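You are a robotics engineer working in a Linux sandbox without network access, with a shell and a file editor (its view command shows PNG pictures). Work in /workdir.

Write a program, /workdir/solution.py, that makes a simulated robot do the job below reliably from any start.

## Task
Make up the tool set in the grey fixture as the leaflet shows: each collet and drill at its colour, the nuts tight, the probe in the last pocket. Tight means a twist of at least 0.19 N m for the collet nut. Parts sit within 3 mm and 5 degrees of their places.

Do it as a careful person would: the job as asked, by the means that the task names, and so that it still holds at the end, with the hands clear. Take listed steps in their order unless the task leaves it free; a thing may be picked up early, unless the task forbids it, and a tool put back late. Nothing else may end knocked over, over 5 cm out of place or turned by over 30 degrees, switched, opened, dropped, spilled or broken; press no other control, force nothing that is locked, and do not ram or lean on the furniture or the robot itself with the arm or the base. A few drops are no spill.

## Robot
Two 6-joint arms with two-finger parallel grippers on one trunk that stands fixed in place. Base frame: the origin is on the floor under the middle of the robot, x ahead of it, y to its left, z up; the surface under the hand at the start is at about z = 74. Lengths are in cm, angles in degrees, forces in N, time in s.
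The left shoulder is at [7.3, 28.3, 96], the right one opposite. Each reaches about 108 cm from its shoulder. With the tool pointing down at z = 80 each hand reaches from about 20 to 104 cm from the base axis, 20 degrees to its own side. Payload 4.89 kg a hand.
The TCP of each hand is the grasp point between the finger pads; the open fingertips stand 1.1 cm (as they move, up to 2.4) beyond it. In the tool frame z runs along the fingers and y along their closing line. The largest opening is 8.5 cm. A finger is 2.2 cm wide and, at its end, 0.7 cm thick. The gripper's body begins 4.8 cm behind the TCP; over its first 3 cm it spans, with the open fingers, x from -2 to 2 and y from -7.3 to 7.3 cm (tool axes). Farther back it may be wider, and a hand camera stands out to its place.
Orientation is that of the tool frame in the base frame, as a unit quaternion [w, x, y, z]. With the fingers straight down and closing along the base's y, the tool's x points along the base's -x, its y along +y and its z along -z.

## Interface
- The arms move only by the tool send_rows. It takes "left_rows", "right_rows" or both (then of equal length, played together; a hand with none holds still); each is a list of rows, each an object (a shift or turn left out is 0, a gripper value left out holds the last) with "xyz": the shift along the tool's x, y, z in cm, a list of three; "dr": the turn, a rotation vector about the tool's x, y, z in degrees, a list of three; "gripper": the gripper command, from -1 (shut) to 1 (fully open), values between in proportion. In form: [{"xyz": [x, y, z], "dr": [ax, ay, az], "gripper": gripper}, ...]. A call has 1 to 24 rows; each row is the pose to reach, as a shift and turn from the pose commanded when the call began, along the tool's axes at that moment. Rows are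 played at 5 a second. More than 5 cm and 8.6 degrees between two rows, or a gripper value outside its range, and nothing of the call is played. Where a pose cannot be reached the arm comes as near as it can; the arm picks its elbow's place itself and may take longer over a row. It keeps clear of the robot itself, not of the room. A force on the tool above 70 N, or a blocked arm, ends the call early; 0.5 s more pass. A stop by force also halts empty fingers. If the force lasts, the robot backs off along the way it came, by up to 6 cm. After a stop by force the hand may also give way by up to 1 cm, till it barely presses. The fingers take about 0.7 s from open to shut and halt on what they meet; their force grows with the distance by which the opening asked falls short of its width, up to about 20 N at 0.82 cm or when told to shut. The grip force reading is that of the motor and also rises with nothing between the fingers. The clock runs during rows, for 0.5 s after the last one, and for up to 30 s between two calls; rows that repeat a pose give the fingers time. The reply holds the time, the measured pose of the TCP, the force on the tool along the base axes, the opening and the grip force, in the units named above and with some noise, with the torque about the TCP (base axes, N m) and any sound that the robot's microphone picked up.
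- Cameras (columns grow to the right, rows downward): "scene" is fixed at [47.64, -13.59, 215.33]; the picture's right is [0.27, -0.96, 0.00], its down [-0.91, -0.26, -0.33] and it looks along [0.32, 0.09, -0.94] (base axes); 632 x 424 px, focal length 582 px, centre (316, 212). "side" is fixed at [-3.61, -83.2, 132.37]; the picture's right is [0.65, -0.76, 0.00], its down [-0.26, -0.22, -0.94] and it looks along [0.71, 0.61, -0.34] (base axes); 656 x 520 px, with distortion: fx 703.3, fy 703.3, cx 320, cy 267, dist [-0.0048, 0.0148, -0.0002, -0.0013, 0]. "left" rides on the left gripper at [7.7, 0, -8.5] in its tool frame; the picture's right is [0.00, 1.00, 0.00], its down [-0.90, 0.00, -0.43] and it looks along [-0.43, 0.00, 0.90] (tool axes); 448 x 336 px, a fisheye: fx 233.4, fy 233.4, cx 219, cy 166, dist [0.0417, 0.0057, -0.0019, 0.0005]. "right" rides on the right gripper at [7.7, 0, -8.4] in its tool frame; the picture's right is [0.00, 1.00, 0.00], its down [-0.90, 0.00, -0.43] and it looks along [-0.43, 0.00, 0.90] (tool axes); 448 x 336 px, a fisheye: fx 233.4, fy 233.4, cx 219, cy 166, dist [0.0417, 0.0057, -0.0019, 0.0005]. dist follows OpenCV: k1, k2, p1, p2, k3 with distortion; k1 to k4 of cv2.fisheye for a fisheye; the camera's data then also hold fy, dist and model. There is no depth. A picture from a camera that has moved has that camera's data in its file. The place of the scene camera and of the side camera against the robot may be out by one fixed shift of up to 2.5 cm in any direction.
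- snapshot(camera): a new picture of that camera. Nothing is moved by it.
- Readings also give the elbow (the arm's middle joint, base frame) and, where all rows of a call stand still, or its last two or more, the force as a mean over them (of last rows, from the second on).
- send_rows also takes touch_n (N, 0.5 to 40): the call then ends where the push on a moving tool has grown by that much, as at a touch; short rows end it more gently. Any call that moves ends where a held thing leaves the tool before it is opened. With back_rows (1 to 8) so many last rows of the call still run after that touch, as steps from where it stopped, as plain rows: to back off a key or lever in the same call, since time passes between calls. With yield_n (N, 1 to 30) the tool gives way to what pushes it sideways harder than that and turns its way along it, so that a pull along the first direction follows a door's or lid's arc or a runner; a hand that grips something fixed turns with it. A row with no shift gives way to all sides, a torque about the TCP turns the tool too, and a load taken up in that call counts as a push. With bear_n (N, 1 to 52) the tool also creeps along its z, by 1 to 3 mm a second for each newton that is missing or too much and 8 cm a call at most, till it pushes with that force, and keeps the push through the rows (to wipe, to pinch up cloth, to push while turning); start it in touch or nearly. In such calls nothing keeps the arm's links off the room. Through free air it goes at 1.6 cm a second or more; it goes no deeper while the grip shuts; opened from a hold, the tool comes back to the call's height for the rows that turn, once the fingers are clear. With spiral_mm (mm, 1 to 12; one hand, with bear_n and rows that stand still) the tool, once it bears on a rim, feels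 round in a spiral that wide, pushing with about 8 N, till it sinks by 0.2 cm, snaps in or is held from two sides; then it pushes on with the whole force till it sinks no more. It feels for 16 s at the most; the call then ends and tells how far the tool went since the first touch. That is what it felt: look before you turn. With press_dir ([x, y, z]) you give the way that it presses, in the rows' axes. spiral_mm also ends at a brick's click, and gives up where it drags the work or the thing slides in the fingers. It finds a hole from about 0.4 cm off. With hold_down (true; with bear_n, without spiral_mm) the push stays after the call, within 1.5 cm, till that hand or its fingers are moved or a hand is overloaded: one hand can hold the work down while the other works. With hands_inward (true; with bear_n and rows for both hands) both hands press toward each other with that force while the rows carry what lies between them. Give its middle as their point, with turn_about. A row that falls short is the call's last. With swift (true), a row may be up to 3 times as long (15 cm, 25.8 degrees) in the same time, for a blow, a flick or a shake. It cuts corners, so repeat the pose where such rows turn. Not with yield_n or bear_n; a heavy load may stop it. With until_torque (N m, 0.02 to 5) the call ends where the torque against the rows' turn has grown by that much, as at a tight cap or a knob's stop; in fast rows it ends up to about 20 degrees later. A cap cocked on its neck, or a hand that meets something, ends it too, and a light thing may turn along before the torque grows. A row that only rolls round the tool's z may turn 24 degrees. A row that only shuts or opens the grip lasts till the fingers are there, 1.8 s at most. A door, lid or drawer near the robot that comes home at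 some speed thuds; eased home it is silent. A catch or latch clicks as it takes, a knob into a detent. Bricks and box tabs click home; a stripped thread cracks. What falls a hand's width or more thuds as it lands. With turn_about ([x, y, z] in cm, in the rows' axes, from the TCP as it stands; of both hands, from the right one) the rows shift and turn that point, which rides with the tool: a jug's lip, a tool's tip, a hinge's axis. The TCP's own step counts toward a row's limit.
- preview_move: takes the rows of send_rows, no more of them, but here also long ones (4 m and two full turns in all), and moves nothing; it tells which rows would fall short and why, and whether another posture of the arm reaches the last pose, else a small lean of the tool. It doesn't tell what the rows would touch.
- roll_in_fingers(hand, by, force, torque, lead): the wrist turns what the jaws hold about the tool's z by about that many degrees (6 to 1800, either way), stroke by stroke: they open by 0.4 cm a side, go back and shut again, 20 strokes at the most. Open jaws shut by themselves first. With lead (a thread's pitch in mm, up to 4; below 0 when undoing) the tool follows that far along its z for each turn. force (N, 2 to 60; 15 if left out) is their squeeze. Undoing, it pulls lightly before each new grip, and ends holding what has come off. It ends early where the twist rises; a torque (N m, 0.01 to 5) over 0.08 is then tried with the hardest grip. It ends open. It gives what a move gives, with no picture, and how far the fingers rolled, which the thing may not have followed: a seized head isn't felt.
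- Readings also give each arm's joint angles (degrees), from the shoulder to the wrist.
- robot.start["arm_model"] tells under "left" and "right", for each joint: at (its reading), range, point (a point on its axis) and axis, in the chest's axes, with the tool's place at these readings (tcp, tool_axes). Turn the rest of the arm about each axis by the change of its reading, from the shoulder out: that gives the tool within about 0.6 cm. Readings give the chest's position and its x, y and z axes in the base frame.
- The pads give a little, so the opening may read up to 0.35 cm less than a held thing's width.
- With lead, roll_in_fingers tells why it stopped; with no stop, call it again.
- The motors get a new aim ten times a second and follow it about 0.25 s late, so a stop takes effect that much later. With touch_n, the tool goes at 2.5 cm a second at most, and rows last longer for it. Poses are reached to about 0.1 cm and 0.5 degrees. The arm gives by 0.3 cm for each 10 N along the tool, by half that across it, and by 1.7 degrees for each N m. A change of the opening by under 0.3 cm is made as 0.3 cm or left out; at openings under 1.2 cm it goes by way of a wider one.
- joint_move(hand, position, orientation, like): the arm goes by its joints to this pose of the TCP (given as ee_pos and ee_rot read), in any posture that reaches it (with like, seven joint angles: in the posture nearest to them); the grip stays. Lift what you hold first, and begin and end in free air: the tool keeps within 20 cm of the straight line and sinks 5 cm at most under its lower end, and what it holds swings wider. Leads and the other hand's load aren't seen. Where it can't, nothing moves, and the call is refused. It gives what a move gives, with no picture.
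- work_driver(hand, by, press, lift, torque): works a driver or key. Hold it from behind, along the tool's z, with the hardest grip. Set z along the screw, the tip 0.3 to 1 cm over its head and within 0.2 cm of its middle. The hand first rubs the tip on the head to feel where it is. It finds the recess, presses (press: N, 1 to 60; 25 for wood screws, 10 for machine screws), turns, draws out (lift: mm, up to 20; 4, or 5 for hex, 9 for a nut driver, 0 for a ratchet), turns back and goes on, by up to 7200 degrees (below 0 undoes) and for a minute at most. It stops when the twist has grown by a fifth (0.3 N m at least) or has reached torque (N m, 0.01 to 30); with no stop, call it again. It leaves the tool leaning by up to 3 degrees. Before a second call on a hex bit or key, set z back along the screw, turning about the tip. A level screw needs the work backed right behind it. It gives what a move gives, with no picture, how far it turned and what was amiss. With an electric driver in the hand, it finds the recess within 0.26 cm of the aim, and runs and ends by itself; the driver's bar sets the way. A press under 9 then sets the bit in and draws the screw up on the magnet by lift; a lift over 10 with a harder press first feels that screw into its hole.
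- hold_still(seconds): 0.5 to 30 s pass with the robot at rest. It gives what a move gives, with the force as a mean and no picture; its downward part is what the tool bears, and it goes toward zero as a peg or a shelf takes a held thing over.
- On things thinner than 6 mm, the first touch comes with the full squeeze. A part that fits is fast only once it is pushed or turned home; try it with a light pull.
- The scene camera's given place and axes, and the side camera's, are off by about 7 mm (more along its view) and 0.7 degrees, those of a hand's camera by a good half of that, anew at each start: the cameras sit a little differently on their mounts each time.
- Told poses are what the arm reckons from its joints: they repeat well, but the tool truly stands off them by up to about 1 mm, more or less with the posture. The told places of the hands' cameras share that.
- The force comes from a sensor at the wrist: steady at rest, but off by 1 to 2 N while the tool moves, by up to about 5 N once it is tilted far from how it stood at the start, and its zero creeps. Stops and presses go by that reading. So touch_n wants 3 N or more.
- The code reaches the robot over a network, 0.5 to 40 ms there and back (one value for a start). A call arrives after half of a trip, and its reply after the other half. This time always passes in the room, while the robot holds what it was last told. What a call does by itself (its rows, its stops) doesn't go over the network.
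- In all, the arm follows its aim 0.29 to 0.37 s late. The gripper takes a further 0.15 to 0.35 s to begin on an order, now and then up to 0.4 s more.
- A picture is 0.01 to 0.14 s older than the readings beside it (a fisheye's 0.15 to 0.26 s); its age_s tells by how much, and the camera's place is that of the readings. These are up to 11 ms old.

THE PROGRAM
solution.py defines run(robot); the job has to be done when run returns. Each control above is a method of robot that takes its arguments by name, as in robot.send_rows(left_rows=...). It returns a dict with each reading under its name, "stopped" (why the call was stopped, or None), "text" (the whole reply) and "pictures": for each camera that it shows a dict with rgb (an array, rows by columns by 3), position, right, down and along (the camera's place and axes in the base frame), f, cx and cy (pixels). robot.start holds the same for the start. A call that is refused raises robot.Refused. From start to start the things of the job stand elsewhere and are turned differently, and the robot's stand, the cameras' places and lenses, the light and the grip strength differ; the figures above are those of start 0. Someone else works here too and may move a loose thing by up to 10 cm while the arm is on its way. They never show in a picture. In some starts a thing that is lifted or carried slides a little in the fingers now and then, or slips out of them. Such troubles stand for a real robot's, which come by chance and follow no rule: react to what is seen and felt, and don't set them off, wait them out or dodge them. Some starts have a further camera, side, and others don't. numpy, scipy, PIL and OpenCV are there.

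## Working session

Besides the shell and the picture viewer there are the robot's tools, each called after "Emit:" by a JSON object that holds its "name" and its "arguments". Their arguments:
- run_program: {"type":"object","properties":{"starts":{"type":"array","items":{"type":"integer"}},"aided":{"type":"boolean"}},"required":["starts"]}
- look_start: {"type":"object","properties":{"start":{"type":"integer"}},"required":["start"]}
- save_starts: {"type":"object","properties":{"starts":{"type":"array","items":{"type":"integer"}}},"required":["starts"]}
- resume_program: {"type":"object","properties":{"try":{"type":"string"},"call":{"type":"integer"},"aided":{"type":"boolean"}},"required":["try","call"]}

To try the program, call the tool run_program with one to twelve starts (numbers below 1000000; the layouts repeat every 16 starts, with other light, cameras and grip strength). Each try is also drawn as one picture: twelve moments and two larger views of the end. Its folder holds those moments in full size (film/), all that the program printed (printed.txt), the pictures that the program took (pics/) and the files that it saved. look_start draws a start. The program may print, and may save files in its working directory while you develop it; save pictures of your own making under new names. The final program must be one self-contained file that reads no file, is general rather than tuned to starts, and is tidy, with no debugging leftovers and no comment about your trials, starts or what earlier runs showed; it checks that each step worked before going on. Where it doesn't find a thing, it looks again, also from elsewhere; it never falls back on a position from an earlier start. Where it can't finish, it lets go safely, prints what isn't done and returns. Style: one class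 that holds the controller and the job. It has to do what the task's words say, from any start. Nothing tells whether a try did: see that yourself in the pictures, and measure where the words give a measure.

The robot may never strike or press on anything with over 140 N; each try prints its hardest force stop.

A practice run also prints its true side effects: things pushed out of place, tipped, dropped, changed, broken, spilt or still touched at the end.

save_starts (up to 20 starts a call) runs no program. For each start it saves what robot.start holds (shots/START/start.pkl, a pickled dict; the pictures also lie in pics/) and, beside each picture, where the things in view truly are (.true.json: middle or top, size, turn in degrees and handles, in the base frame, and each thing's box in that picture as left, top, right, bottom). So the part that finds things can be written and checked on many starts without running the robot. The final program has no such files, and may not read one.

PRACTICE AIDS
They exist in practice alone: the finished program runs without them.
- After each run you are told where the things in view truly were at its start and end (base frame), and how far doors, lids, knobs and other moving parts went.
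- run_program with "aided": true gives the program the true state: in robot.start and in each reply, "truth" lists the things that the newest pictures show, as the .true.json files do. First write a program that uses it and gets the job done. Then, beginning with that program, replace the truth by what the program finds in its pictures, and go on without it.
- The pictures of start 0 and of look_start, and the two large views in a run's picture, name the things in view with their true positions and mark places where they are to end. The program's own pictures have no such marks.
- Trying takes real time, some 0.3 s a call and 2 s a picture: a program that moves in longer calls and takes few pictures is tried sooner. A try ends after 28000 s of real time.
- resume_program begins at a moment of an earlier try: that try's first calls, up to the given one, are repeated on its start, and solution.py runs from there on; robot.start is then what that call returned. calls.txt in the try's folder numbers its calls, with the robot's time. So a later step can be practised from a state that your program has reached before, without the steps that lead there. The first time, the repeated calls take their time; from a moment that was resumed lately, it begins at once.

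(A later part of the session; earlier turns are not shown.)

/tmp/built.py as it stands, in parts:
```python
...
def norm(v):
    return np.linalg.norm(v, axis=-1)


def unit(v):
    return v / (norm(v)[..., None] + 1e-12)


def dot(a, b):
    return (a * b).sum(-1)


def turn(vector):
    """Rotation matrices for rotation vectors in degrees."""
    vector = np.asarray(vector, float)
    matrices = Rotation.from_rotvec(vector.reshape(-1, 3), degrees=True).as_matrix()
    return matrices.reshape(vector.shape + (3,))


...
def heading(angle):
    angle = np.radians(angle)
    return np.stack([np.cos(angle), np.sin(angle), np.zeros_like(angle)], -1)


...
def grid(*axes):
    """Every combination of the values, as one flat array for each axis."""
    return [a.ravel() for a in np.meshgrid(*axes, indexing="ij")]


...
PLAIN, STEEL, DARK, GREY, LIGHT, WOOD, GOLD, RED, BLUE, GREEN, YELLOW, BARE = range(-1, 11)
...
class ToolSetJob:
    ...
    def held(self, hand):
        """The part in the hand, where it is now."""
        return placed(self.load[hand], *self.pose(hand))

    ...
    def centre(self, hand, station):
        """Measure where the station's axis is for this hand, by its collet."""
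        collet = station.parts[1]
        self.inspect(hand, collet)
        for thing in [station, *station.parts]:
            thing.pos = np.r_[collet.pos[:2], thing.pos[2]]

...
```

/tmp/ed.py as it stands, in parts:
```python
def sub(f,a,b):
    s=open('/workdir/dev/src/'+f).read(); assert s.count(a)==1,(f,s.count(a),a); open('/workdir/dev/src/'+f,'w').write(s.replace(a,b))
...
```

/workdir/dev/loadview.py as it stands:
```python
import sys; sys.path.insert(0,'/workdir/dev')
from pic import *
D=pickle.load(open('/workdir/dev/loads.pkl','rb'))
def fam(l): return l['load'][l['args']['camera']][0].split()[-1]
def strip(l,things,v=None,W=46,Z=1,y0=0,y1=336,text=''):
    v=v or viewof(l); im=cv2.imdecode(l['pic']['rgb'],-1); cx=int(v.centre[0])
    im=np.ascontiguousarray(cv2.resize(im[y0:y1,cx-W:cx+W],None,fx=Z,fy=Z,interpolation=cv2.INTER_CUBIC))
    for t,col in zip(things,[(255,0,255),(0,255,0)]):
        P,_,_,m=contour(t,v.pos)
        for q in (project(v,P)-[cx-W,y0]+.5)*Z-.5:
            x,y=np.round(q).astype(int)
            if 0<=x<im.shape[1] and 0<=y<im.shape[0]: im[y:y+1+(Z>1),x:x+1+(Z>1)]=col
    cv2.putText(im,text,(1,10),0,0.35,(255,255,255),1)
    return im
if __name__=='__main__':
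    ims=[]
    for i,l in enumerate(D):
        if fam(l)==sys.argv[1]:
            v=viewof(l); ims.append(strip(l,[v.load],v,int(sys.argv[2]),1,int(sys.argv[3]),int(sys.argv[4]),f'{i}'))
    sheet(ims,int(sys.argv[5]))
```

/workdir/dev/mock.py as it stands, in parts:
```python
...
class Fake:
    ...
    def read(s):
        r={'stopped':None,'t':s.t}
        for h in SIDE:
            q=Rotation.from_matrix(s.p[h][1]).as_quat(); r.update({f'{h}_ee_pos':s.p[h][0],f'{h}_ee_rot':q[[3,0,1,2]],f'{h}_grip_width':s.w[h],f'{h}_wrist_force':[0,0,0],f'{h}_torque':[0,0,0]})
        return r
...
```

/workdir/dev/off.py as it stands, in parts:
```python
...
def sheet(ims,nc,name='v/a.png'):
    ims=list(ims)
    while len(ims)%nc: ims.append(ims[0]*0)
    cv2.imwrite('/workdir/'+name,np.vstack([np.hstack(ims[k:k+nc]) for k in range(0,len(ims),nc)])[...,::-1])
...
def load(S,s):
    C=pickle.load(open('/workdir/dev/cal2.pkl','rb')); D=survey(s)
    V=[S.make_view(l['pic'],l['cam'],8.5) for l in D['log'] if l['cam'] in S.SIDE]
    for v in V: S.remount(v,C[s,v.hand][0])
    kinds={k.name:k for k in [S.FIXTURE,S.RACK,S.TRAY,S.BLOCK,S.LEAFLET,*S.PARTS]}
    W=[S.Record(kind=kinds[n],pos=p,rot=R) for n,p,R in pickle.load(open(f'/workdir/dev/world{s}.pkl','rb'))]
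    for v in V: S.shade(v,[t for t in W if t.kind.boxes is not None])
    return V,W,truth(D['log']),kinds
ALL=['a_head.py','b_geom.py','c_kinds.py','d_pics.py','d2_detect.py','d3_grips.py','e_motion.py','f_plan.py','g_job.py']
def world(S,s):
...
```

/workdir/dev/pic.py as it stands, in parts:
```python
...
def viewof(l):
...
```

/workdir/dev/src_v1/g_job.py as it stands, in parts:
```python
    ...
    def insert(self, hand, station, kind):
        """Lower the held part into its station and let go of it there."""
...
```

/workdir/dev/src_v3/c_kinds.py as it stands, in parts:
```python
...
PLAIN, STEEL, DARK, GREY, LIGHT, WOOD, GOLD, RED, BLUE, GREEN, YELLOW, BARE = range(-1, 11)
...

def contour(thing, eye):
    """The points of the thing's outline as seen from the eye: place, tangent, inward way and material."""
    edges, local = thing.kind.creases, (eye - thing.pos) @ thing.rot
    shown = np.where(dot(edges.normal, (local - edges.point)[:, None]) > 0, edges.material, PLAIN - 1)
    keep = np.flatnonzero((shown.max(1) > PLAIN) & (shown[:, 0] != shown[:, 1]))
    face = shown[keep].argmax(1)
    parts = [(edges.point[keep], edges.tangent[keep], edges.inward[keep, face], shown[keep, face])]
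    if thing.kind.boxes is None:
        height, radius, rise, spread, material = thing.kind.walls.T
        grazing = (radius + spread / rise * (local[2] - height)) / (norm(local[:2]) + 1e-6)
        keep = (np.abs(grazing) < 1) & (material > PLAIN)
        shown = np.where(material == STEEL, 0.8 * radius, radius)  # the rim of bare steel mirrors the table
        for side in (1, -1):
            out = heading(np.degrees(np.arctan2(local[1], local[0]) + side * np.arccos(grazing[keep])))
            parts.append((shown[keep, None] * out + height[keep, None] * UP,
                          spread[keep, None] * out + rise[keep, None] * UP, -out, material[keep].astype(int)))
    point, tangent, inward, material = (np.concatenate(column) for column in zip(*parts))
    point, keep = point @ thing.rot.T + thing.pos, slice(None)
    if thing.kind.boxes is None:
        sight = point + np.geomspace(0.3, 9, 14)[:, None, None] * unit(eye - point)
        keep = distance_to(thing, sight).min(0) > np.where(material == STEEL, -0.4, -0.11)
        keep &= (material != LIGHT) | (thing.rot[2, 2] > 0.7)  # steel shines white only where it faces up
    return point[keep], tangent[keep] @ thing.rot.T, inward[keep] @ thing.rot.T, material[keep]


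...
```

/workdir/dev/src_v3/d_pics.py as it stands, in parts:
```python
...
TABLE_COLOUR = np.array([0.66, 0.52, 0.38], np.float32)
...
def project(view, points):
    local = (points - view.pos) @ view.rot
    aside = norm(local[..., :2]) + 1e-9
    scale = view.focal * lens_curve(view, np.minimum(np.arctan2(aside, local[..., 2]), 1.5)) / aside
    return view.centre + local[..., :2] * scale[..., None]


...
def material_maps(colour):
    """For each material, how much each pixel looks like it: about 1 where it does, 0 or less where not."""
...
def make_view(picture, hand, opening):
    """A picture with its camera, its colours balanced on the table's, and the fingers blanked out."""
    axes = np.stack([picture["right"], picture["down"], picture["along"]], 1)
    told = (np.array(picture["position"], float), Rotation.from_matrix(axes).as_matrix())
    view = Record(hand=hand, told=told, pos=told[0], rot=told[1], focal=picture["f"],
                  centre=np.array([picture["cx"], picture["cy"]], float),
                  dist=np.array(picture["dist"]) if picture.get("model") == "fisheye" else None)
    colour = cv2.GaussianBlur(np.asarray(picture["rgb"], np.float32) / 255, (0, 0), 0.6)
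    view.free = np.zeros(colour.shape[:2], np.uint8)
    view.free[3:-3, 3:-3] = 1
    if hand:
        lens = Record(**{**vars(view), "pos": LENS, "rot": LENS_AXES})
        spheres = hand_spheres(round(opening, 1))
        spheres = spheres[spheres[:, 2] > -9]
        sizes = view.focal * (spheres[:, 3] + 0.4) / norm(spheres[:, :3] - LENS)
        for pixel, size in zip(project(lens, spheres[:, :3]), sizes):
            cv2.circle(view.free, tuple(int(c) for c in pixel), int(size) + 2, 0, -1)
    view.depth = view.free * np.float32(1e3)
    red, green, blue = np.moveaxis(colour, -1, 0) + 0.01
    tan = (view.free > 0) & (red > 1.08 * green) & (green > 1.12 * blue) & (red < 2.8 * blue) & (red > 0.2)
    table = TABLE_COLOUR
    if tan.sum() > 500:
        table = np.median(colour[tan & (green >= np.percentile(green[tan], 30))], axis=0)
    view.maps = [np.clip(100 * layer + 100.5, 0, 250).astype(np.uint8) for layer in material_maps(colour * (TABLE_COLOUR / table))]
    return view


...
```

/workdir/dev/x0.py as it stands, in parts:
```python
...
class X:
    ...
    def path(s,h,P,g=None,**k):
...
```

View /workdir/v/b.png

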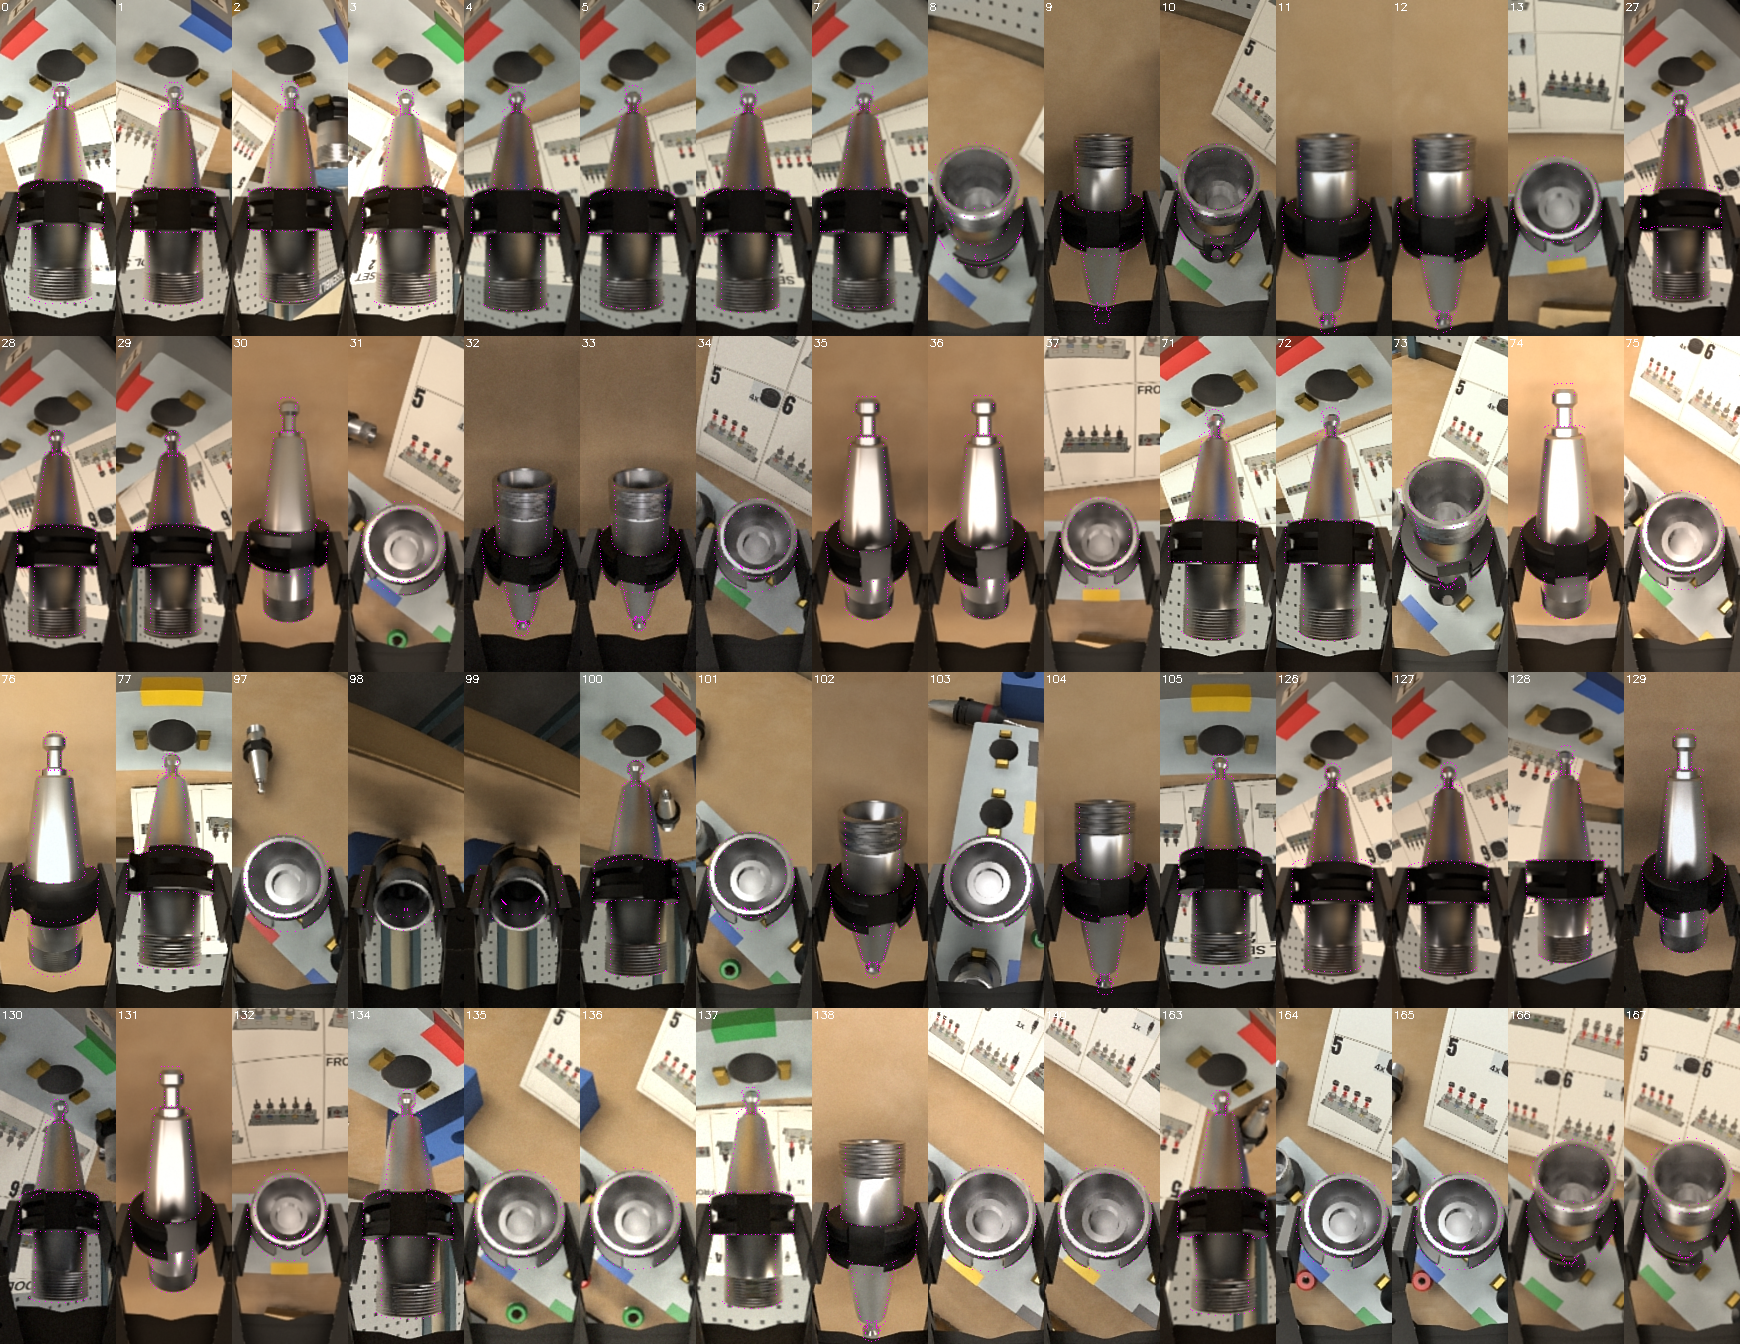

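View /workdir/v/a.png

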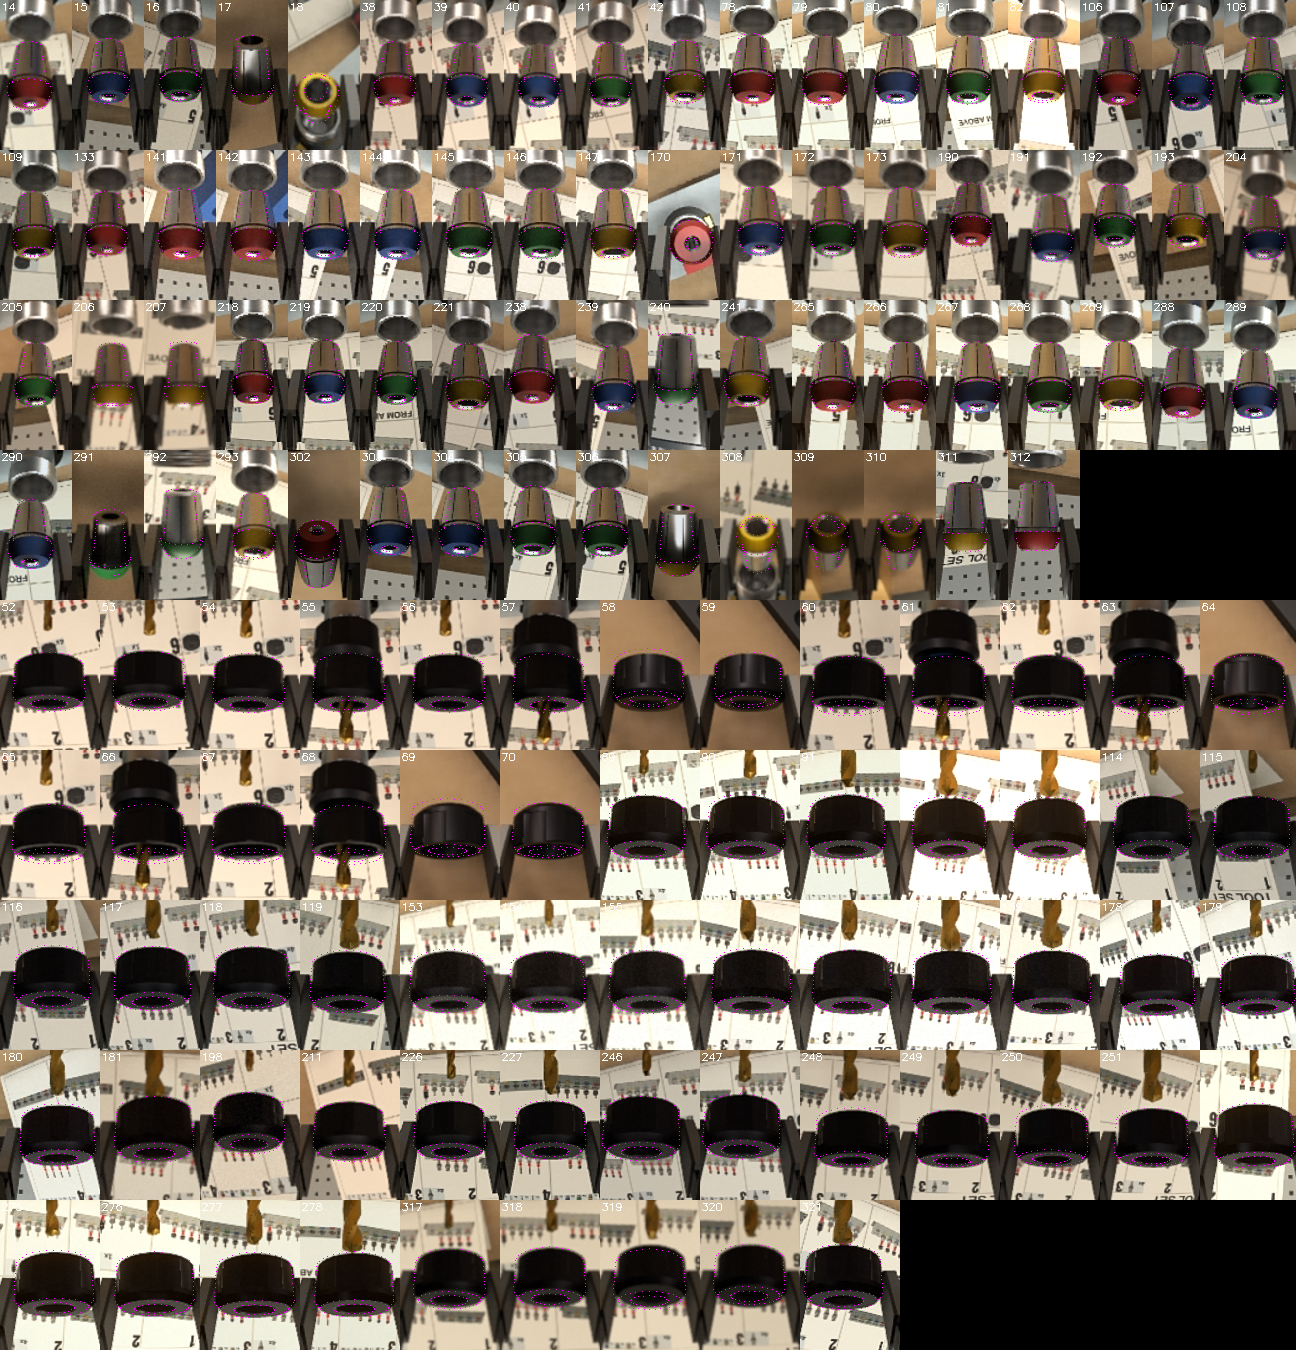

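```bash
cd /workdir/dev; python3 - <<'E'
from ed import *
sub('c_kinds.py','''def contour(thing, eye):
    """The points of the thing's outline as seen from the eye: place, tangent, inward way and material."""
    edges, local = thing.kind.creases, (eye - thing.pos) @ thing.rot
''','''def contour(thing, eye, whole=False):
    """The points of the thing's outline as seen from the eye: place, tangent, inward way and material.

    Unless the whole is asked for, these are only the points that their material's colour marks.
    """
    edges, local, unmarked = thing.kind.creases, (eye - thing.pos) @ thing.rot, PLAIN - whole
''')
sub('c_kinds.py','(shown.max(1) > PLAIN) &','(shown.max(1) > unmarked) &')
sub('c_kinds.py','(np.abs(grazing) < 1) & (material > PLAIN)','(np.abs(grazing) < 1) & (material > unmarked)')
sub('c_kinds.py','np.where(material == STEEL, 0.8 * radius, radius)  # the rim of bare steel mirrors the table','np.where((material == STEEL) & (not whole), 0.8 * radius, radius)  # the rim of steel mirrors the table')
sub('c_kinds.py','np.where(material == STEEL, -0.4, -0.11)','np.where((material == STEEL) & (not whole), -0.4, -0.11)')
sub('c_kinds.py','keep &= (material != LIGHT) | (thing.rot[2, 2] > 0.7)','keep &= (material != LIGHT) | (whole or thing.rot[2, 2] > 0.7)')
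sub('d_pics.py','''    view.maps = [np.clip(100 * layer + 100.5, 0, 250).astype(np.uint8) for layer in material_maps(colour * (TABLE_COLOUR / table))]
''','''    colour *= TABLE_COLOUR / table
    view.maps = [np.clip(100 * layer + 100.5, 0, 250).astype(np.uint8) for layer in material_maps(colour)]
    view.tones = np.clip(200 * np.sqrt(colour), 0, 255).astype(np.uint8)
''')
E
cat > inhand.py <<'E'
import sys; sys.path.insert(0,'/workdir/dev')
from loadview import *
from scipy.ndimage import shift
P=dict(free=0.12,wf=0.7,ps=0.05,pc=0.12,pa=0.004)

def outline_maps(view, material, blur):
    """For each of sixteen inward ways, how much each pixel looks like the rim of the material."""
    marked = material not in (PLAIN, STEEL, LIGHT)
    layers = np.atleast_3d(view.maps[material] / np.float32(100) - 1 if marked else view.tones / np.float32(200))
    maps = []
    for way in 1.3 * heading(np.arange(16) * 22.5)[:, :2]:
        inside, outside = (np.atleast_3d(cv2.warpAffine(layers, np.c_[np.eye(2), side * way], layers.shape[1::-1], borderMode=cv2.BORDER_REPLICATE)) for side in (-1, 1))
        if marked:
            maps.append((np.clip((inside - outside) / 0.35, 0, 1) * np.clip(inside / 0.4, 0, 1))[..., 0])
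        else:
            maps.append(P['wf']*np.clip(norm(inside - outside) / P['free'], 0, 1))
    maps = np.array(maps)
    if not marked:
        maps = np.maximum(maps - 0.7 * np.roll(maps, 4, 0), 0)
    return np.array([np.pad(cv2.GaussianBlur(layer, (0, 0), blur), 1) for layer in maps])

def in_hand(held, view, pos, rot):
    pad, axis = pos + 1.4 * rot[:, 2], held.rot[:, 2]
    ways = np.array([axis, np.cross(axis, rot[:, 1]), rot[:, 1]])
    best, angle = np.zeros(3), 0.0
    for blur, steps, counts, swing, swings in ((1.5, [0.15, 0.2, 0.1], [16, 5, 0], 2.0, 18), (0.7, [0.04, 0.07, 0.07], [5, 4, 2], 0.7, 4)):
        maps = {}
        shifts = best + np.stack(grid(*(step * np.arange(-count, count + 1) for step, count in zip(steps, counts))), 1)
        options = []
        for a in angle + swing * np.arange(-swings, swings + 1):
            spin = turn(a * rot[:, 1])
            thing = Record(kind=held.kind, pos=pad + spin @ (held.pos - pad) + best @ ways, rot=spin @ held.rot)
            point, tangent, inward, material = contour(thing, view.pos, True)
            pixel = project(view, point)
            along = unit(project(view, point + 0.01 * tangent) - pixel)[:, ::-1] * [1, -1]
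            along *= np.where(dot(along, project(view, point + 0.01 * inward) - pixel) < 0, -1, 1)[:, None]
            index = np.round(np.degrees(np.arctan2(along[:, 1], along[:, 0])) / 22.5).astype(int) % 16
            pixels = project(view, (point + ((shifts - best) @ ways)[:, None]))
            column, row = np.moveaxis(np.clip(pixels + 1.5, 0, np.add(view.free.shape[::-1], 1)).astype(int), -1, 0)
            total = 0
            for m in np.unique(material):
                key = m if m not in (STEEL, LIGHT) else PLAIN
                if key not in maps: maps[key] = outline_maps(view, key, blur)
                chosen = material == m
                total = total + maps[key][index[chosen], row[:, chosen], column[:, chosen]].sum(1)
            score = total / len(point)
            score = score * (1 - np.abs(shifts) @ [P['ps'], P['pc'], 0] - P['pa'] * abs(a))
            options.append((score.max(), a, shifts[score.argmax()]))
        score, angle, best = max(options, key=lambda o: o[0])
    spin = turn(angle * rot[:, 1])
    return Record(kind=held.kind, pos=pad + spin @ (held.pos - pad) + best @ ways, rot=spin @ held.rot), score, angle, best

def tool(l):
    h=l['args']['camera']; w,x,y,z=l['read'][h+'_ee_rot']
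    return np.array(l['read'][h+'_ee_pos']),Rotation.from_quat([x,y,z,w]).as_matrix()
if __name__=='__main__':
    idx=eval(sys.argv[1]); out={}
    for i in idx:
        l=D[i]; v=viewof(l); t0=time.time(); t,s,a,b=in_hand(v.load,v,*tool(l)); out[i]=(t.pos,t.rot,s,a,b)
        print(i,fam(l),f'{s:.2f} a{a:.1f}',b,f'foot {norm(t.pos-v.load.pos):.2f} {time.time()-t0:.1f}s',flush=True)
E
python3 inhand.py "[0,8,13,31,73,94,161,252,254,258,294,19,20,198,190,247,52,14]"
```

```text
0 holder 0.40 a0.7 [-0.11 -0.26  0.  ] foot 0.19 0.6s
8 holder 0.35 a1.3 [-0.04  0.    0.07] foot 0.20 0.5s
13 holder 0.40 a-1.3 [-0.25  0.    0.14] foot 0.35 0.5s
31 holder 0.42 a-2.6 [-0.26 -0.13  0.07] foot 0.56 0.5s
73 holder 0.38 a2.0 [0.15 0.07 0.07] foot 0.39 0.5s
94 probe 0.54 a0.0 [0.38 0.06 0.07] foot 0.39 0.7s
161 probe 0.33 a6.0 [0.19 0.6  0.  ] foot 1.47 0.6s
252 probe 0.33 a38.8 [-0.26 -0.73  0.07] foot 4.66 1.0s
254 probe 0.35 a-38.8 [-0.25  0.59  0.07] foot 4.77 0.7s
258 probe 0.34 a37.4 [-0.18 -0.59  0.07] foot 4.60 0.8s
294 drill 0.50 a0.0 [-1.72 -0.06  0.07] foot 1.72 0.5s
19 drill 0.43 a0.0 [-0.04 -0.21  0.  ] foot 0.21 0.5s
20 drill 0.40 a-1.4 [-0.04  0.    0.  ] foot 0.17 0.6s
198 nut 0.42 a22.0 [ 0.  -0.4  0. ] foot 0.32 0.5s
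190 collet 0.63 a0.7 [-0.03  0.01  0.  ] foot 0.06 0.4s
247 nut 0.40 a22.1 [ 0.07 -0.28  0.07] foot 0.45 0.5s
52 nut 0.45 a17.4 [ 0.07 -0.2   0.  ] foot 0.37 0.5s
14 collet 0.58 a0.0 [-0.15 -0.2   0.07] foot 0.26 0.4s
```

```bash
cd /workdir/dev; sed -i 's/2.0, 18), (0.7/2.0, 30), (0.7/' inhand.py; cat > inh2.py <<'E'
from inhand import *
ims=[]
for i in eval(sys.argv[1]):
    l=D[i]; v=viewof(l); t,s,a,b=in_hand(v.load,v,*tool(l)); W,Z,y0,y1,nc=eval(sys.argv[2])
    im=strip(l,[],v,W,Z,y0,y1,f'{i} a{a:.0f} {b[0]:.1f} {b[1]:.1f}'); cx=int(v.centre[0])
    for t,col in zip([v.load,t],[(255,0,255),(0,255,0)]):
        for q in (project(v,contour(t,v.pos,True)[0])-[cx-W,y0]+.5)*Z-.5:
            x,y=np.round(q).astype(int)
            if 0<=x<im.shape[1] and 0<=y<im.shape[0]: im[y:y+2,x:x+2]=col
    ims.append(im)
sheet(ims,nc)
E
python3 inh2.py "[252,254,161,94,31,73]" "72,2,0,336,6"; cp ../v/a.png ../v/b.png; python3 inh2.py "[198,247,116,89,153,278]" "50,5,140,260,3"
```

```text
(no output)
```

View /workdir/v/b.png

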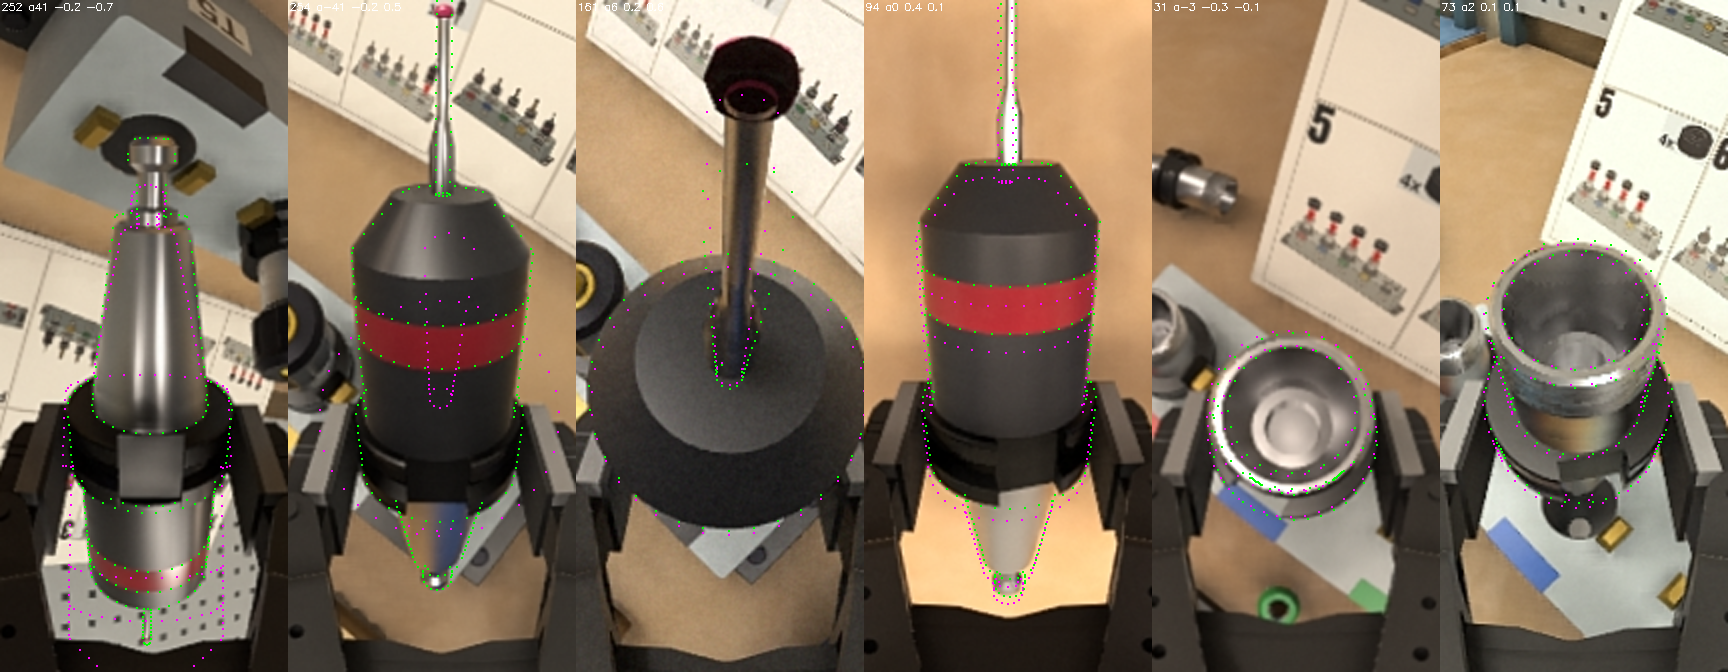

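View /workdir/v/a.png

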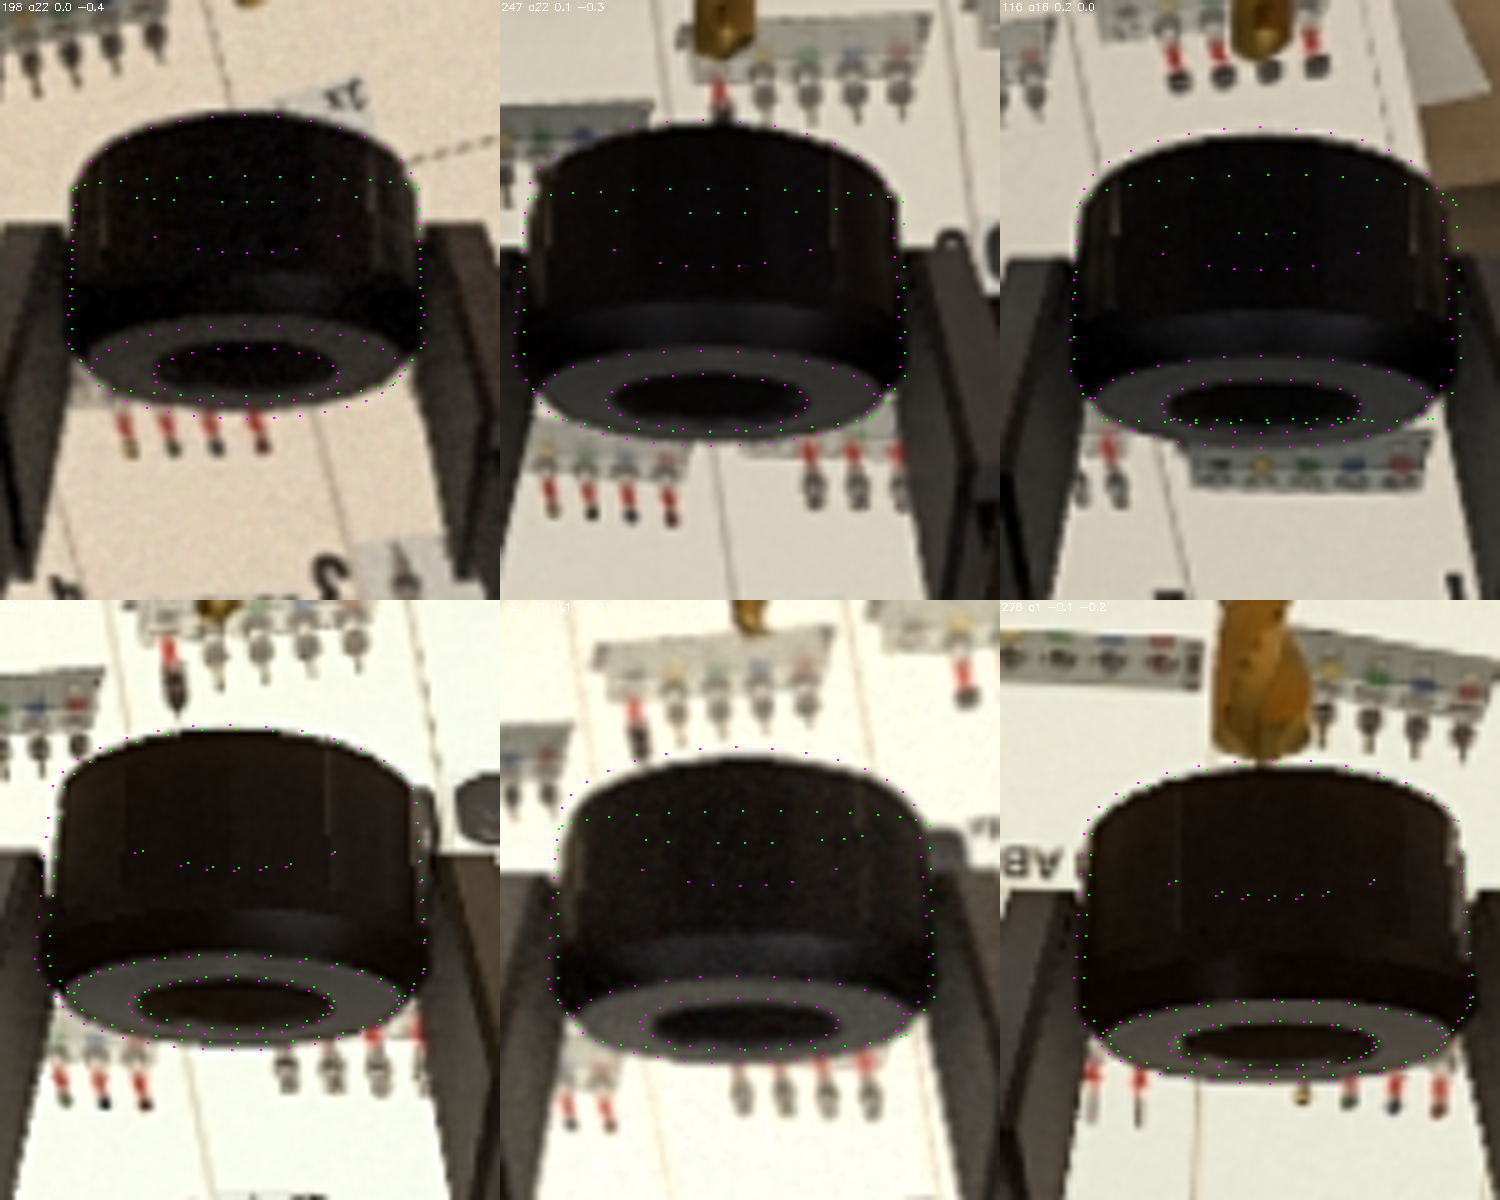

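```bash
cd /workdir/dev; python3 - <<'E'
s=open('inhand.py').read()
s=s.replace("P=dict(free=0.12,wf=0.7,ps=0.05,pc=0.12,pa=0.004)","P=dict(free=0.12,wf=0.7,ps=0.02,pc=0.06,pa=0.002,c=0.1,un=(PLAIN,STEEL,LIGHT,GREY))")
s=s.replace("material not in (PLAIN, STEEL, LIGHT)","material != PLAIN").replace("m not in (STEEL, LIGHT)","m not in P['un']")
s=s.replace("score = total / len(point)","score = (total - P['c'] * len(point)) / count0")
s=s.replace("score = score * (1 - np.abs(shifts) @ [P['ps'], P['pc'], 0] - P['pa'] * abs(a))","score = score - np.abs(shifts) @ [P['ps'], P['pc'], 0] - P['pa'] * abs(a)")
s=s.replace("    best, angle = np.zeros(3), 0.0","    best, angle, count0 = np.zeros(3), 0.0, len(contour(held, view.pos, True)[0])")
open('inhand.py','w').write(s)
E
cat > inh3.py <<'E'
from inhand import *
import inhand
half=int(sys.argv[1]); P.update(eval(sys.argv[2])); rng=np.random.default_rng(half); out=[]
for i in range(half,len(D),int(sys.argv[3])):
    l=D[i]
    if l['run'][:3]<'018': continue
    v=viewof(l); p,R=tool(l); t,s,a,b=in_hand(v.load,v,p,R)
    k=v.load.kind; sp=turn(R[:,1]*rng.uniform(-1,1)*(25 if k.length>11 else 8)); pad=p+1.4*R[:,2]; ax=v.load.rot[:,2]
    q=Record(kind=k,rot=sp@v.load.rot,pos=pad+sp@(v.load.pos-pad)+ax*rng.uniform(0,1.6)+np.cross(ax,R[:,1])*rng.uniform(-.3,.3))
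    t2,s2,a2,b2=in_hand(q,v,p,R); d=t2.pos-v.load.pos
    ac=lambda d:d@np.cross(ax,R[:,1])
    out.append((i,fam(l),s,a,*b,ac(t.pos-v.load.pos),(t.pos-v.load.pos)@ax,ac(d),d@ax,np.degrees(np.arccos(min(1,t2.rot[:,2]@ax)))))
pickle.dump(out,open(f'/tmp/inh{half}.pkl','wb'))
E
cat > inh4.sh <<'E'
export OMP_NUM_THREADS=1 OPENBLAS_NUM_THREADS=1
python3 inh3.py 0 "$1" ${2:-2} & python3 inh3.py 1 "$1" ${2:-2}; wait
python3 - <<'F'
import pickle,numpy as np
np.set_printoptions(precision=2,suppress=True,linewidth=200)
o=sorted(pickle.load(open('/tmp/inh0.pkl','rb'))+pickle.load(open('/tmp/inh1.pkl','rb')))
for f in ('holder','probe','collet','drill','nut'):
    r=[x for x in o if x[1]==f]; A=np.array([x[2:] for x in r])
    print(f,len(r),'med s,a,slide,acr,y,footacr,footax|',np.median(A,0),'p85',np.percentile(np.abs(A),85,axis=0))
    print('   moved',[(x[0],round(x[3]),round(x[7],1),round(x[8],1)) for x in r if abs(x[7])>(0.7 if f in('holder','probe') else .35) or abs(x[8])>.5])
    print('   lost',[(x[0],round(x[9]-x[7],1),round(x[10]-x[8],1),round(x[11])) for x in r if abs(x[9]-x[7])>(0.9 if f in('holder','probe') else .4) or abs(x[10]-x[8])>.5])
F
E
time bash inh4.sh "{}" | sed 's/np.float64//g; s/[()]//g'
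```

```text
holder 98 med s,a,slide,acr,y,footacr,footax| [ 0.3  -0.7  -0.04 -0.07  0.07 -0.27 -0.02 -0.31  0.01  2.43] p85 [0.39 4.93 0.44 0.27 0.07 0.83 0.4  0.96 0.6  5.71]
   moved [13, -5, -0.8, -0.6, 30, -4, -0.7, 0.0, 31, -5, -0.9, -0.5, 34, -5, -0.7, -0.5, 97, -5, -0.9, -0.6, 98, 19, 3.3, -1.1, 99, -2, -0.3, -1.7, 101, -4, -0.6, -0.6, 103, 14, 2.6, -2.2, 128, -4, -0.7, 0.0, 132, -4, -0.6, -0.9, 135, -6, -1.0, -0.3, 136, -5, -0.9, -0.4, 139, -6, -1.0, -0.7, 140, -6, -1.0, -0.6, 164, -6, -1.0, -0.5, 182, -8, -1.3, -0.8, 183, -7, -1.2, -0.7, 216, -5, -0.7, 0.2, 217, -6, -1.0, -0.7, 232, -3, -0.9, 0.0, 237, -2, -0.8, -0.0, 286, -5, -0.8, -0.3, 287, -7, -1.1, 0.2, 300, -6, -1.0, -0.3]
   lost [8, -2.1, 1.5, 13, 10, 0.2, 0.7, 3, 13, 0.1, 1.8, 5, 29, 0.9, 0.1, 2, 34, 0.1, 0.6, 5, 75, 0.0, 1.1, 3, 99, 2.9, 0.9, 16, 103, -3.6, 1.7, 6, 164, 0.3, 0.7, 5, 165, -0.3, 1.6, 4, 166, -2.7, 1.8, 17, 183, 0.7, 0.5, 3, 189, 0.5, 0.6, 1, 203, 0.5, 0.5, 3, 216, -1.5, 0.8, 13, 217, 0.8, 1.6, 2, 235, -2.0, 0.2, 14, 259, 1.0, 0.1, 8, 260, -1.0, -0.2, 3, 282, 2.4, 0.0, 10]
probe 27 med s,a,slide,acr,y,footacr,footax| [ 0.4  -0.7   0.    0.    0.07 -0.2   0.18 -0.25  0.28  2.94] p85 [ 0.45 13.97  0.38  0.34  0.14  1.8   0.6   1.73  0.58 14.31]
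   moved [120, -11, -1.5, 0.5, 121, -11, -1.3, 0.3, 122, -7, -0.9, 0.2, 123, -6, -0.7, 0.2, 124, -7, -0.9, 0.5, 161, -5, -1.2, -0.0, 252, 38, 4.3, 1.6, 254, -41, -4.8, 1.8, 255, -38, -4.6, 1.4, 258, 38, 4.5, 1.6, 280, 10, 1.1, 0.1]
   lost []
collet 69 med s,a,slide,acr,y,footacr,footax| [ 0.45  0.6   0.   -0.07  0.07 -0.04  0.   -0.08 -0.02  1.49] p85 [0.52 2.7  0.14 0.25 0.07 0.24 0.11 0.35 0.18 4.91]
   moved [41, 21, 1.1, -0.1, 170, 8, 0.4, 0.4, 290, 1, -0.4, -0.2, 292, -2, -0.4, 0.2, 309, 1, -0.1, 0.5, 311, -5, -0.4, 0.1]
   lost [40, -0.5, -0.2, 0, 80, -0.9, -0.3, 5, 147, 0.2, -0.5, 17, 204, 1.4, 0.3, 17, 221, -0.0, -0.5, 17, 307, -0.8, 0.4, 5]
drill 63 med s,a,slide,acr,y,footacr,footax| [ 0.31 -0.7  -0.04 -0.06  0.07 -0.21 -0.04 -0.18 -0.05  1.98] p85 [0.34 1.97 0.11 0.24 0.07 0.34 0.11 0.83 0.17 5.27]
   moved [22, -1, -0.4, -0.1, 48, -1, -0.4, -0.1, 87, -2, -0.4, -0.0, 88, -3, -0.4, -0.0, 149, -5, -0.8, 0.0, 195, -1, -0.4, -0.0, 273, 0, -0.4, -0.0, 294, 0, -0.1, -1.7, 316, -1, -0.4, -0.1]
   lost [23, 1.0, 0.1, 7, 45, 0.8, 0.1, 6, 49, 0.5, 0.0, 3, 84, -0.8, -0.2, 3, 112, -0.7, -0.0, 7, 113, 1.7, 0.3, 12, 149, 0.5, -0.0, 0, 151, -0.8, 0.1, 8, 152, 0.4, 0.1, 5, 174, 1.0, 0.1, 7, 197, 2.2, 0.3, 16, 208, 1.0, 0.7, 4, 225, -0.8, -0.1, 7, 294, -0.9, 0.2, 11, 313, -0.8, -0.1, 5, 315, -0.6, -0.1, 3]
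nut 61 med s,a,slide,acr,y,footacr,footax| [ 0.41 -0.1   0.   -0.07  0.07 -0.1  -0.   -0.14 -0.    1.62] p85 [0.42 4.8  0.15 0.26 0.07 0.28 0.14 0.32 0.17 6.69]
   moved [59, -1, 0.6, 0.5, 64, 11, 0.4, 0.1, 250, 1, -0.4, -0.0, 319, -7, -0.5, -0.3, 320, -7, -0.5, 0.0]
   lost [68, 0.6, 0.2, 3]
real	3m46.765s
user	7m10.662s
sys	0m14.861s
```

```bash
cd /workdir/dev; python3 - <<'E'
s=open('inhand.py').read()
s=s.replace("def in_hand(held, view, pos, rot):","def in_hand(held, view, pos, rot, first=0):")
s=s.replace("[5, 4, 2], 0.7, 4)):","[5, 4, 2], 0.7, 4))[first:]:")
s=s.replace("score = score - np.abs(shifts) @ [P['ps'], P['pc'], 0] - P['pa'] * abs(a)","score = score - np.abs(shifts) @ [P['ps'], P['pc'], 0] - P['pa'] * abs(a) * (1 if held.kind.length > 11 else P['light'])")
s=s.replace("c=0.1,","c=0.1,light=3,")
s=s.replace("thing = Record(kind=held.kind, pos=pad + spin @ (held.pos - pad) + best","thing = Record(kind=held.kind, pos=pad + spin @ (held.pos - pad) + best")
open('inhand.py','w').write(s)
s=open('inh3.py').read()
s=s.replace("t2,s2,a2,b2=in_hand(q,v,p,R);","t2,s2,a2,b2=in_hand(q,v,p,R); g=s-in_hand(v.load,v,p,R,1)[1]; g2=s2-in_hand(q,v,p,R,1)[1];")
s=s.replace("(25 if k.length>11 else 8)","(25 if k.length>11 else 2)").replace("rng.uniform(0,1.6)","rng.uniform(0,1.6)").replace("rng.uniform(-.3,.3)","rng.uniform(-.15,.15)")
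s=s.replace("t2.rot[:,2]@ax)))))","t2.rot[:,2]@ax))),g,g2,ac(q.pos-v.load.pos),(q.pos-v.load.pos)@ax))")
open('inh3.py','w').write(s)
s=open('inh4.sh').read()
s=s[:s.index("    print(f,len(r)")]+'''    print(f,len(r),'med',np.median(A,0)[:7],'gain p50,90,97',np.percentile(A[:,10],[50,90,97]),'gain2 p10,25,50',np.percentile(A[:,11],[10,25,50]))
    G=0.04; lim=0.9 if f in('holder','probe') else .4
    print('   accepted',[(x[0],round(x[12],2),'a',round(x[3]),round(x[7],1),round(x[8],1)) for x in r if x[12]>G])
    E=np.where(A[:,11:12]>G,A[:,7:9],A[:,12:14]); ok=A[:,10]<=G
    print('   wrong',[(x[0],'TF'[int(x[13]<=G)],round(e[0],1),round(e[1],1)) for x,e,k in zip(r,E,ok) if k and (abs(e[0])>lim or abs(e[1])>.6)])
F
'''
open('inh4.sh','w').write(s)
E
time bash inh4.sh "{}" | sed 's/np.float64//g; s/[(),]//g'
```

```text
holder 98 med [ 0.3  -0.7  -0.04 -0.07  0.07 -0.27 -0.02] gain p509097 [0.   0.07 0.1 ] gain2 p102550 [0.03 0.07 0.11]
   accepted [13 0.04 'a' -5 -0.8 -0.6 97 0.08 'a' -5 -0.9 -0.6 98 0.14 'a' 19 3.3 -1.1 99 0.09 'a' -2 -0.3 -1.7 101 0.08 'a' -4 -0.6 -0.6 103 0.15 'a' 14 2.6 -2.2 132 0.06 'a' -4 -0.6 -0.9 135 0.11 'a' -6 -1.0 -0.3 136 0.1 'a' -5 -0.9 -0.4 139 0.1 'a' -6 -1.0 -0.7 140 0.05 'a' -6 -1.0 -0.6 164 0.05 'a' -6 -1.0 -0.5 182 0.06 'a' -8 -1.3 -0.8 217 0.09 'a' -6 -1.0 -0.7 286 0.05 'a' -5 -0.8 -0.3 300 0.08 'a' -6 -1.0 -0.3]
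   wrong [8 'F' -3.2 2.0 10 'F' 0.8 1.2 31 'T' -1.0 -0.1 37 'F' 0.1 0.8 73 'F' 1.5 1.3 75 'F' 2.6 1.4 163 'F' 3.2 1.9 165 'F' 2.3 1.9 166 'F' -2.2 1.8 183 'F' 2.2 0.4 188 'T' 1.0 -0.0 216 'T' -2.4 1.1 233 'F' 2.4 0.7 264 'T' -1.1 -0.6 283 'T' -1.7 0.1 299 'T' -1.1 0.1]
probe 27 med [ 0.4  -0.7   0.    0.    0.07 -0.2   0.18] gain p509097 [0.09 0.26 0.48] gain2 p102550 [0.09 0.16 0.21]
   accepted [94 0.05 'a' 0 0.1 0.4 96 0.14 'a' 3 0.3 0.4 120 0.24 'a' -11 -1.5 0.5 121 0.28 'a' -11 -1.3 0.3 122 0.19 'a' -7 -0.9 0.2 123 0.13 'a' -6 -0.7 0.2 124 0.21 'a' -7 -0.9 0.5 160 0.09 'a' 1 0.3 0.5 161 0.1 'a' -5 -1.2 -0.0 162 0.11 'a' -3 -0.6 0.3 252 0.2 'a' 38 4.3 1.6 254 0.82 'a' -41 -4.8 1.8 255 0.38 'a' -38 -4.6 1.4 258 0.17 'a' 38 4.5 1.6 280 0.14 'a' 10 1.1 0.1]
   wrong []
collet 69 med [ 0.45  0.    0.   -0.13  0.07 -0.07  0.  ] gain p509097 [0.   0.01 0.02] gain2 p102550 [0.01 0.18 0.32]
   accepted [170 0.17 'a' 8 0.4 0.4]
   wrong [18 'F' -0.2 0.7 80 'T' -0.4 -0.2 310 'F' -0.0 0.6]
drill 63 med [ 0.31  0.   -0.04 -0.12  0.07 -0.13 -0.04] gain p509097 [0.   0.   0.01] gain2 p102550 [0.   0.06 0.11]
   accepted [294 0.24 'a' 0 -0.1 -1.7]
   wrong [86 'F' 0.1 0.7 208 'F' 0.2 0.9]
nut 61 med [ 0.4   0.    0.   -0.13  0.07 -0.13 -0.  ] gain p509097 [0.   0.02 0.04] gain2 p102550 [0.   0.11 0.23]
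   accepted [59 0.06 'a' 0 0.5 0.4 68 0.05 'a' 0 -0.0 -0.4]
   wrong [60 'T' -0.8 -0.6]
real	4m54.779s
user	9m21.605s
sys	0m21.514s
```

```bash
cd /workdir/dev; python3 inh2.py "[97,101,135,139,217,300,103,166]" "54,4,125,275,4"
```

```text
(no output)
```

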